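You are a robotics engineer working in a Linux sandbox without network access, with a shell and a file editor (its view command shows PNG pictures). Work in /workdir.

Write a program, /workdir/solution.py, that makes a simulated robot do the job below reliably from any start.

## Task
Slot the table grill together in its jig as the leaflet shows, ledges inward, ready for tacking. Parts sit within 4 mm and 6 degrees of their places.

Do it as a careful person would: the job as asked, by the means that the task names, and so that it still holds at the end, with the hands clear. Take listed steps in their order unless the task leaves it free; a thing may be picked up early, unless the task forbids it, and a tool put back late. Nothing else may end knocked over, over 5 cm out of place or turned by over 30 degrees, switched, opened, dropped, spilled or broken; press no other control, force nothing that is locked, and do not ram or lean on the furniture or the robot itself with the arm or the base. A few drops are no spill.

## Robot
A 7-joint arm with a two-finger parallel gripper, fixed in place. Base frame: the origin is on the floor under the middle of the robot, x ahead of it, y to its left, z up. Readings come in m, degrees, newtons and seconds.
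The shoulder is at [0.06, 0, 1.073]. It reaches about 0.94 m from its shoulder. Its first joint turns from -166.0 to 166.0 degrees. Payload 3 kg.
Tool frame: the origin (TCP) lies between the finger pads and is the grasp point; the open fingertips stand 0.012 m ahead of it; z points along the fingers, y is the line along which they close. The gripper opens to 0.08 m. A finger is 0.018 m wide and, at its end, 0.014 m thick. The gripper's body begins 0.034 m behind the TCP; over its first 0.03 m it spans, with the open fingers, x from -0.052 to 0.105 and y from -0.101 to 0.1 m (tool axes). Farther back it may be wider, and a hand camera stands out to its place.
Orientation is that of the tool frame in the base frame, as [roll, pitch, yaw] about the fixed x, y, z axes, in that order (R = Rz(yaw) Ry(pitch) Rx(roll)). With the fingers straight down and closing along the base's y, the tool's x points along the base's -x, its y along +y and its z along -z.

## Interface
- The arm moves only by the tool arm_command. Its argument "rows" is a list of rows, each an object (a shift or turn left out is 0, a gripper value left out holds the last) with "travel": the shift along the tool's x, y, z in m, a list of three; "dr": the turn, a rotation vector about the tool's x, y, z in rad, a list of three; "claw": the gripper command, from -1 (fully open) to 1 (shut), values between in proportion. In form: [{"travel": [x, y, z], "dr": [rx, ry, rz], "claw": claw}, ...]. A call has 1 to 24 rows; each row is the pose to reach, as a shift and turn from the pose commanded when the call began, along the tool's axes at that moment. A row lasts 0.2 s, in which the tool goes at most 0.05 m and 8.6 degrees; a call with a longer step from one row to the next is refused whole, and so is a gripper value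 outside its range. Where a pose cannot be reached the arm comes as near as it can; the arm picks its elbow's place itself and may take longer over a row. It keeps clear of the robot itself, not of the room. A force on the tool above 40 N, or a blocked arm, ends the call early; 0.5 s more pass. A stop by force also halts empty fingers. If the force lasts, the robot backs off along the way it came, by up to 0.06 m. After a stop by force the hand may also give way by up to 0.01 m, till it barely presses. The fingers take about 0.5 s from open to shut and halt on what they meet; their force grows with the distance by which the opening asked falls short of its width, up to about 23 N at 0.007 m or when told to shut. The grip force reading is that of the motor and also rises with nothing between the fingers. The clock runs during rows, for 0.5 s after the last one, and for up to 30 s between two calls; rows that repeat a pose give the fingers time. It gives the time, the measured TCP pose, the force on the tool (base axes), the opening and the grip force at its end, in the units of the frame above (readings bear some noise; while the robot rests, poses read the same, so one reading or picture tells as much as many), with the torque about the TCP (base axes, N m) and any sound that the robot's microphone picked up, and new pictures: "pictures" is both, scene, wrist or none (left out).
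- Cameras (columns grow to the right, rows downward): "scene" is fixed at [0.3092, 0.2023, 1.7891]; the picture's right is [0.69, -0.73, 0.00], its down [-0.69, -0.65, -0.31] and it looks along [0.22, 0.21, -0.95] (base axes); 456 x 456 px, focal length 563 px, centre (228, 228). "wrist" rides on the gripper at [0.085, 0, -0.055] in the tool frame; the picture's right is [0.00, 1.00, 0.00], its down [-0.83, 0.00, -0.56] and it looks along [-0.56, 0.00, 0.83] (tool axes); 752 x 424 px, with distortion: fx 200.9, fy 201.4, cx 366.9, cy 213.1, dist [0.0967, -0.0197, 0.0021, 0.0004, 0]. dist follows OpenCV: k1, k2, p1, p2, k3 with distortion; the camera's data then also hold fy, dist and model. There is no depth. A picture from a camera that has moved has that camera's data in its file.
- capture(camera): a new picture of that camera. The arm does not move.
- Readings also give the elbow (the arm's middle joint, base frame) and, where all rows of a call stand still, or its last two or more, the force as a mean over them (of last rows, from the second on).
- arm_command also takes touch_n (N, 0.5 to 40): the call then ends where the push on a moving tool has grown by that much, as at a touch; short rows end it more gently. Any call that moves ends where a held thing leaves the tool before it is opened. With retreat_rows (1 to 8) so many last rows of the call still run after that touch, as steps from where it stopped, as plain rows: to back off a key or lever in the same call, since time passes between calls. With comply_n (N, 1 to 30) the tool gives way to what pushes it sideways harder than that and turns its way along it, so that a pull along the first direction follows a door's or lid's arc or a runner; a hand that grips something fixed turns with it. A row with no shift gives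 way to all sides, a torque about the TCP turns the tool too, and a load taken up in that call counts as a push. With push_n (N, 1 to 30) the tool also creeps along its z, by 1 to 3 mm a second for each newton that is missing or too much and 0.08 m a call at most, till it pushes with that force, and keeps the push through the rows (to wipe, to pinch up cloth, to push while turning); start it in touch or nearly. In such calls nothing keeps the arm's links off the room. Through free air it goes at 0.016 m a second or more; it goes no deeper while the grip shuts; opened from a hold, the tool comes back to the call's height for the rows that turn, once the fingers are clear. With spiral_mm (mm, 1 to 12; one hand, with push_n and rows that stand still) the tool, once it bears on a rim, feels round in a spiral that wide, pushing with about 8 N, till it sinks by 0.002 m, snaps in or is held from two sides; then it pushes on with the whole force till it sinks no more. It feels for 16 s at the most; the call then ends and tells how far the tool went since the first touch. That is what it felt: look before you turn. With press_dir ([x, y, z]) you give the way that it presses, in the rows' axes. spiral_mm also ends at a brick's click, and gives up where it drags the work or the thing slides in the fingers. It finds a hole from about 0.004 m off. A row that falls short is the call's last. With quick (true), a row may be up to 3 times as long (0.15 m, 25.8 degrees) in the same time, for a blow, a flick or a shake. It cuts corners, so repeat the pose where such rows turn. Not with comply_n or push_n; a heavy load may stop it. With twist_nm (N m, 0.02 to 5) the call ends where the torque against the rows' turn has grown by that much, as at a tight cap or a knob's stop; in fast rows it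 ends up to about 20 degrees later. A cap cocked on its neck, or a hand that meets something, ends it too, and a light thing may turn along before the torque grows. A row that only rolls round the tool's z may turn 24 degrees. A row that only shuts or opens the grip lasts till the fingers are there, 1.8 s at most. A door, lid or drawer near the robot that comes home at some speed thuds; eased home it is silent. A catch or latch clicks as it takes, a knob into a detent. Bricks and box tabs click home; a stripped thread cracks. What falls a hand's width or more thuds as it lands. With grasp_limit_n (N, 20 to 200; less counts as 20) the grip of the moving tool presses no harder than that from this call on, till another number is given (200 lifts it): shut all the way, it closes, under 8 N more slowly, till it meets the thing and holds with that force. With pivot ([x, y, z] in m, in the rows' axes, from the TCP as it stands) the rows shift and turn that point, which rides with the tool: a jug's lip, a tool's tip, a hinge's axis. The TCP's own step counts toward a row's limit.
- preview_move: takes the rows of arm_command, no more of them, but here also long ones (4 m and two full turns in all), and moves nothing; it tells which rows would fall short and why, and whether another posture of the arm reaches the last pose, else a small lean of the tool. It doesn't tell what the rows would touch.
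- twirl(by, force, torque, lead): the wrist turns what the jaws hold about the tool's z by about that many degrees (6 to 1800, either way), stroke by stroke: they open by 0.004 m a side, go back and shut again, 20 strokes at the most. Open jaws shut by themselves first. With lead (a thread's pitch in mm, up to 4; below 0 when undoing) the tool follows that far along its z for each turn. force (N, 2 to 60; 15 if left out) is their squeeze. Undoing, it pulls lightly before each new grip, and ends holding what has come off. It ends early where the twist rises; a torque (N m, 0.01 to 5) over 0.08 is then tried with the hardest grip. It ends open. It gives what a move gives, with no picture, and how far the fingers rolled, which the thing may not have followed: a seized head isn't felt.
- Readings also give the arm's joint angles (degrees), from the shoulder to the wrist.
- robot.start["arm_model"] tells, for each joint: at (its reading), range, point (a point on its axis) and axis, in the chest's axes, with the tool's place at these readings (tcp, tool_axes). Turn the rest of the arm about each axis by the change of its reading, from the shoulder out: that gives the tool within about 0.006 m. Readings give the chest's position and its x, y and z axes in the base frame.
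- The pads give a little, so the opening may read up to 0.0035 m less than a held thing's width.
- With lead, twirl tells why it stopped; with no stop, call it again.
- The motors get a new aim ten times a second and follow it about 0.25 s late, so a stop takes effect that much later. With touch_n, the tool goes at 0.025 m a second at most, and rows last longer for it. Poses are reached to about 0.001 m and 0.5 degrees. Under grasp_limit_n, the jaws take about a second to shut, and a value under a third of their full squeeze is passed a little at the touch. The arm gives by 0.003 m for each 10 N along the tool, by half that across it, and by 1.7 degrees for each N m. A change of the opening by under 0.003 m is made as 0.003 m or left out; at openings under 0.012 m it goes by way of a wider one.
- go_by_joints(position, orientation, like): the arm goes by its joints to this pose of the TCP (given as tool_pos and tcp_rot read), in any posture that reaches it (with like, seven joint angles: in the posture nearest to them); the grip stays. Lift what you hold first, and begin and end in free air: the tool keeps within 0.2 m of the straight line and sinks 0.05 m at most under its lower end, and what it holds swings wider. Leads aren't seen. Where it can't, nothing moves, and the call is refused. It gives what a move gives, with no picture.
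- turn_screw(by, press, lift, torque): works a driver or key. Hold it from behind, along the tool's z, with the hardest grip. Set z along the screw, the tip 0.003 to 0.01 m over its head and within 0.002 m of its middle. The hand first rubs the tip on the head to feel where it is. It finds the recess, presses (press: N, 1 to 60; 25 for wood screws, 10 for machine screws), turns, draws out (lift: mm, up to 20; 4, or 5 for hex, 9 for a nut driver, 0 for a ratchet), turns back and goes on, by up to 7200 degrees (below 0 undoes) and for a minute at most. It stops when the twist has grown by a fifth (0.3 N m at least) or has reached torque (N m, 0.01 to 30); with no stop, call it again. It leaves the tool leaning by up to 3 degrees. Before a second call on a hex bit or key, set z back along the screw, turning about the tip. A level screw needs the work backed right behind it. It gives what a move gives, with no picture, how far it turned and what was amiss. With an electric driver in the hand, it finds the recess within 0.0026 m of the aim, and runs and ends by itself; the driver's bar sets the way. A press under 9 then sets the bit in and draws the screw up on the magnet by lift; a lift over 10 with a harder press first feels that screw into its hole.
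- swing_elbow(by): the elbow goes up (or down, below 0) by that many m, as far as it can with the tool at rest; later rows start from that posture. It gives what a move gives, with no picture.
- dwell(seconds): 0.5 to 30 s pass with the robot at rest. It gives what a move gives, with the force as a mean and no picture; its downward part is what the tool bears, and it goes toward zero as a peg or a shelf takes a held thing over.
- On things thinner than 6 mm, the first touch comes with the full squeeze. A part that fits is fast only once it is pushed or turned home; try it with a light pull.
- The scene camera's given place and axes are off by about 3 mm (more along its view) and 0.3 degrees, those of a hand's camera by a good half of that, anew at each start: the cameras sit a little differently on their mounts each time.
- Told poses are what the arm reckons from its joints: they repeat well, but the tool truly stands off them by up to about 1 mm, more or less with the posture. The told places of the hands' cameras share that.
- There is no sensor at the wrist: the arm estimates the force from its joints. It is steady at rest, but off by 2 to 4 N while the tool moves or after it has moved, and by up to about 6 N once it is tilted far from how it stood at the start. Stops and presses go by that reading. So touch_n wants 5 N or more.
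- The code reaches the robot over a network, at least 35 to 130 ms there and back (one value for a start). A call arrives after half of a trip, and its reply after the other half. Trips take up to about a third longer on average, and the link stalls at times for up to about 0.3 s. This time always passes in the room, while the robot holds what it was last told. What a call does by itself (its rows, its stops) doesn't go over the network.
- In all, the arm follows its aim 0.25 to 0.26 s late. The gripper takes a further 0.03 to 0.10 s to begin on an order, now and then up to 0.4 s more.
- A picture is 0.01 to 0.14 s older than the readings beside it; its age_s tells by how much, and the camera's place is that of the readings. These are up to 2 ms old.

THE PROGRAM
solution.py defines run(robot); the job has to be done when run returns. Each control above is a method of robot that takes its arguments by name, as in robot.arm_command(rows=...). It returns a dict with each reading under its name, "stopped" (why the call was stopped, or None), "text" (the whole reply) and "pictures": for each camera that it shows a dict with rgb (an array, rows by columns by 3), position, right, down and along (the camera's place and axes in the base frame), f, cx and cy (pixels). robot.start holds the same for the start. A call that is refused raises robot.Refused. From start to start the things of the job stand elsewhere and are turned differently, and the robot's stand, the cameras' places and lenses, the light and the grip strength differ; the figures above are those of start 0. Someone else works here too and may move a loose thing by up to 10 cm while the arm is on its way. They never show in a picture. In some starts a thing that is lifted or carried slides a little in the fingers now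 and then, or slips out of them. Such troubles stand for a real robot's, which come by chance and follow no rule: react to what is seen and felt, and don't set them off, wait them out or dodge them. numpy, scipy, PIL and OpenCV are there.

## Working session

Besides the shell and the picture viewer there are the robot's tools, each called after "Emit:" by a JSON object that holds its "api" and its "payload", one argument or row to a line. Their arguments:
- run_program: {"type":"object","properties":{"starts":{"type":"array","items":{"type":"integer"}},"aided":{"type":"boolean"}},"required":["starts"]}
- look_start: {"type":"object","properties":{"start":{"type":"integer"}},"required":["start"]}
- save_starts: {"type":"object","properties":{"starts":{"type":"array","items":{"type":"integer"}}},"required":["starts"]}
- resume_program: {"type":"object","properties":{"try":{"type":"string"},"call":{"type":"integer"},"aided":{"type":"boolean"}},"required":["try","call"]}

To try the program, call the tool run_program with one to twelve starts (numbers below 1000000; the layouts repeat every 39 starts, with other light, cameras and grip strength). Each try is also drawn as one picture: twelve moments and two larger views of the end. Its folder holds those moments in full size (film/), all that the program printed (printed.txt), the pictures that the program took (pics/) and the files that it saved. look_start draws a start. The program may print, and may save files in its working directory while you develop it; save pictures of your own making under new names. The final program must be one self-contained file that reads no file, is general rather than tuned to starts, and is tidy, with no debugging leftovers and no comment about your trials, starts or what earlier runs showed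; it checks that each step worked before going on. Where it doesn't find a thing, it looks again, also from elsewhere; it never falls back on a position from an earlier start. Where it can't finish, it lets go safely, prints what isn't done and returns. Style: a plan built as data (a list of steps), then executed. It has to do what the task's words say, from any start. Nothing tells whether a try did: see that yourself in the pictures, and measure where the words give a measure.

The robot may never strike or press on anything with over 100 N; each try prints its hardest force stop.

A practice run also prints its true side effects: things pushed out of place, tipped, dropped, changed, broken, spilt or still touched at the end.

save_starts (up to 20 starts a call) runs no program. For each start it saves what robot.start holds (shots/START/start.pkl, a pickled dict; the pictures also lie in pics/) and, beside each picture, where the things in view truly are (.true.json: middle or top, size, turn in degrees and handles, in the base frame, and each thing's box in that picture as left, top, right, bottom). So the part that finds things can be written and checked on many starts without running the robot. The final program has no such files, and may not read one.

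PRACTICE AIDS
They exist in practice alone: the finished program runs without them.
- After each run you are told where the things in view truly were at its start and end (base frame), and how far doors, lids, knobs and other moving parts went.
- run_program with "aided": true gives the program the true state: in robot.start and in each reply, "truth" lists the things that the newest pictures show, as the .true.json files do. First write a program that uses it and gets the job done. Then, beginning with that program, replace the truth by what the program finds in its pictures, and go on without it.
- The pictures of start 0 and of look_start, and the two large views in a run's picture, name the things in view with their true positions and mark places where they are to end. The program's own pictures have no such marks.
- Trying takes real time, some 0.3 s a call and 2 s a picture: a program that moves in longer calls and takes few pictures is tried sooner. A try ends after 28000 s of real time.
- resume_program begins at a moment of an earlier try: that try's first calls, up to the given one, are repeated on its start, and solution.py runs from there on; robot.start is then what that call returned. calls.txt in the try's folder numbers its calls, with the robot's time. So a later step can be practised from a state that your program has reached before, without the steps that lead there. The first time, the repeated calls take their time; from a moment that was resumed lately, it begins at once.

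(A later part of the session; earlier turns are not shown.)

Emit:
{"api": "run_program", "payload": {
  "starts": [534,535,536,537]
}}

```text
start 534: the program ran to its end; ended at 637 s after 287 calls; force stops 0; side effects: none; picture: runs/054_start534/film.png
truly, at the start (base frame, m): end plate middle [0.605, 0.099, 0.798], turned 0.0 degrees; side plate middle [0.605, 0.187, 0.778], turned 0.0 degrees; grill handle middle [0.424, -0.078, 0.752], turned 73.0 degrees; end plate middle [0.605, 0.056, 0.798], turned 0.0 degrees; side plate middle [0.605, 0.144, 0.778], turned 0.0 degrees; grill handle middle [0.459, -0.207, 0.752], turned 61.0 degrees; charcoal plate middle [0.695, -0.346, 0.754], turned -152.0 degrees; grill rod middle [0.693, -0.143, 0.753], turned 42.0 degrees; grill rod middle [0.5, -0.305, 0.76], turned 0.0 degrees; grill rod middle [0.5, -0.345, 0.76], turned 0.0 degrees; grill rod middle [0.644, -0.246, 0.745], turned 174.0 degrees; grill rod middle [0.582, -0.461, 0.745], turned -6.0 degrees
truly, at the end (base frame, m): end plate middle [0.625, -0.036, 0.8], turned 180.0 degrees; side plate middle [0.566, -0.11, 0.82], turned 90.0 degrees; grill handle middle [0.626, -0.005, 0.84], turned 90.0 degrees; end plate middle [0.625, -0.184, 0.8], turned 0.0 degrees; side plate middle [0.685, -0.11, 0.82], turned 90.0 degrees; grill handle middle [0.625, -0.215, 0.84], turned -90.0 degrees; charcoal plate middle [0.626, -0.108, 0.807], turned -90.0 degrees; grill rod middle [0.625, -0.166, 0.849], turned 0.0 degrees; grill rod middle [0.625, -0.138, 0.849], turned 0.0 degrees; grill rod middle [0.625, -0.11, 0.849], turned 0.0 degrees; grill rod middle [0.626, -0.082, 0.849], turned 0.0 degrees; grill rod middle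 [0.626, -0.054, 0.849], turned 0.0 degrees; leaflet middle [0.944, -0.113, 0.873], turned -86.0 degrees; long mitred tube middle [0.66, -0.502, 0.75], turned 0.0 degrees; short mitred tube middle [0.485, -0.502, 0.75], turned 0.0 degrees
The grill is slotted together.

start 535: the program ran to its end; ended at 2696 s after 826 calls; force stops 0; side effects: none; picture: runs/054_start535/film.png
truly, at the start (base frame, m): end plate middle [0.655, 0.099, 0.798], turned 0.0 degrees; side plate middle [0.655, 0.187, 0.778], turned 0.0 degrees; grill handle middle [0.496, -0.01, 0.752], turned 77.0 degrees; end plate middle [0.655, 0.056, 0.798], turned 0.0 degrees; side plate middle [0.655, 0.144, 0.778], turned 0.0 degrees; grill handle middle [0.524, -0.112, 0.752], turned -167.0 degrees; charcoal plate middle [0.761, -0.308, 0.754], turned -160.0 degrees; grill rod middle [0.561, -0.242, 0.745], turned -74.0 degrees; grill rod middle [0.787, -0.043, 0.745], turned 97.0 degrees; grill rod middle [0.533, -0.472, 0.745], turned 165.0 degrees; grill rod middle [0.508, -0.343, 0.759], turned -177.0 degrees; grill rod middle [0.55, -0.425, 0.76], turned 0.0 degrees
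truly, at the end (base frame, m): end plate middle [0.675, -0.036, 0.801], turned 180.0 degrees; side plate middle [0.615, -0.11, 0.82], turned 90.0 degrees; grill handle middle [0.501, -0.21, 0.752], turned 0.0 degrees; end plate middle [0.675, -0.184, 0.801], turned 0.0 degrees; side plate middle [0.736, -0.11, 0.82], turned 90.0 degrees; grill handle middle [0.524, -0.112, 0.752], turned -167.0 degrees; charcoal plate middle [0.675, -0.111, 0.807], turned -90.0 degrees; grill rod middle [0.676, -0.11, 0.849], turned -180.0 degrees; grill rod middle [0.794, -0.083, 0.745], turned 97.0 degrees; grill rod middle [0.675, -0.082, 0.849], turned -180.0 degrees; grill rod middle [0.675, -0.138, 0.849], turned -180.0 degrees; grill rod middle [0.675, -0.166, 0.849], turned 0.0 degrees; short mitred tube middle [0.511, -0.504, 0.75], turned 0.0 degrees; long mitred tube middle [0.686, -0.505, 0.75], turned 0.0 degrees; short mitred tube middle [0.535, -0.554, 0.75], turned 0.0 degrees; long mitred tube middle [0.71, -0.554, 0.75], turned 0.0 degrees
clear the jig: there is no room to grasp the rod
clear the jig: there is no room to grasp the rod
clear the jig: there is no room to grasp the rod
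fit rod 5: there is no room to grasp the rod
fit rod 5: there is no room to grasp the rod
fit rod 5: there is no room to grasp the rod
fit rod 5: there is no room to grasp the rod
fit rod 5: there is no room to grasp the rod
fit rod 5: there is no room to grasp the rod
fit rod 5: there is no room to grasp the rod
fit rod 5: there is no room to grasp the rod
fit rod 5: there is no room to grasp the rod
fit rod 5: there is no room to grasp the rod
fit rod 5: there is no room to grasp the rod
fit rod 5: there is no room to grasp the rod
fit rod 5: there is no room to grasp the rod
fit rod 5: there is no room to grasp the rod
Not done: fit rod 5, fit the right handle, fit the left handle

start 536: the program ran to its end; ended at 747 s after 309 calls; force stops 0; side effects: none; picture: runs/054_start536/film.png
truly, at the start (base frame, m): end plate middle [0.705, 0.099, 0.798], turned 0.0 degrees; side plate middle [0.705, 0.187, 0.778], turned 0.0 degrees; grill handle middle [0.568, -0.075, 0.752], turned 169.0 degrees; end plate middle [0.705, 0.056, 0.798], turned 0.0 degrees; side plate middle [0.705, 0.144, 0.778], turned 0.0 degrees; grill handle middle [0.545, -0.199, 0.752], turned -14.0 degrees; charcoal plate middle [0.796, -0.362, 0.754], turned 50.0 degrees; grill rod middle [0.848, -0.169, 0.745], turned 106.0 degrees; grill rod middle [0.744, -0.103, 0.753], turned -71.0 degrees; grill rod middle [0.6, -0.345, 0.76], turned 0.0 degrees; grill rod middle [0.6, -0.385, 0.76], turned 0.0 degrees; grill rod middle [0.6, -0.425, 0.76], turned 0.0 degrees; short mitred tube middle [0.585, -0.502, 0.75], turned 0.0 degrees
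truly, at the end (base frame, m): end plate middle [0.725, -0.036, 0.8], turned -180.0 degrees; side plate middle [0.665, -0.11, 0.82], turned 90.0 degrees; grill handle middle [0.725, -0.215, 0.84], turned -90.0 degrees; end plate middle [0.725, -0.184, 0.8], turned 0.0 degrees; side plate middle [0.785, -0.11, 0.82], turned 90.0 degrees; grill handle middle [0.726, -0.005, 0.84], turned 90.0 degrees; charcoal plate middle [0.725, -0.108, 0.807], turned 90.0 degrees; grill rod middle [0.726, -0.054, 0.849], turned 0.0 degrees; grill rod middle [0.725, -0.166, 0.849], turned -180.0 degrees; grill rod middle [0.725, -0.138, 0.849], turned 0.0 degrees; grill rod middle [0.725, -0.11, 0.849], turned 0.0 degrees; grill rod middle [0.725, -0.082, 0.849], turned 0.0 degrees; leaflet middle [1.015, -0.217, 0.873], turned -86.0 degrees; long mitred tube middle [0.76, -0.502, 0.75], turned 0.0 degrees; short mitred tube middle [0.585, -0.502, 0.75], turned 0.0 degrees
The grill is slotted together.

start 537: the program ran to its end; ended at 622 s after 289 calls; force stops 0; side effects: none; picture: runs/054_start537/film.png
truly, at the start (base frame, m): end plate middle [0.358, 0.568, 0.798], turned 45.0 degrees; side plate middle [0.296, 0.631, 0.778], turned 45.0 degrees; grill handle middle [0.33, 0.372, 0.752], turned -37.0 degrees; end plate middle [0.388, 0.538, 0.798], turned 45.0 degrees; side plate middle [0.326, 0.6, 0.778], turned 45.0 degrees; grill handle middle [0.437, 0.278, 0.752], turned -106.0 degrees; charcoal plate middle [0.767, 0.305, 0.754], turned 165.0 degrees; grill rod middle [0.524, 0.247, 0.745], turned 43.0 degrees; grill rod middle [0.552, 0.435, 0.753], turned -77.0 degrees; grill rod middle [0.598, 0.18, 0.76], turned 45.0 degrees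; grill rod middle [0.626, 0.152, 0.76], turned 45.0 degrees; grill rod middle [0.674, 0.142, 0.756], turned 48.0 degrees; short mitred tube middle [0.698, 0.059, 0.75], turned 45.0 degrees
truly, at the end (base frame, m): end plate middle [0.467, 0.487, 0.801], turned -135.0 degrees; side plate middle [0.477, 0.392, 0.82], turned 135.0 degrees; grill handle middle [0.446, 0.509, 0.84], turned 135.0 degrees; end plate middle [0.572, 0.383, 0.801], turned 45.0 degrees; side plate middle [0.562, 0.477, 0.82], turned 135.0 degrees; grill handle middle [0.594, 0.361, 0.84], turned -45.0 degrees; charcoal plate middle [0.519, 0.436, 0.807], turned 135.0 degrees; grill rod middle [0.481, 0.474, 0.849], turned -135.0 degrees; grill rod middle [0.56, 0.395, 0.849], turned -135.0 degrees; grill rod middle [0.54, 0.415, 0.849], turned 45.0 degrees; grill rod middle [0.52, 0.434, 0.849], turned 45.0 degrees; grill rod middle [0.5, 0.454, 0.849], turned 45.0 degrees; leaflet middle [0.814, 0.615, 0.873], turned -46.0 degrees; long mitred tube middle [0.822, 0.182, 0.75], turned 45.0 degrees; short mitred tube middle [0.698, 0.059, 0.75], turned 45.0 degrees
The grill is slotted together.
```

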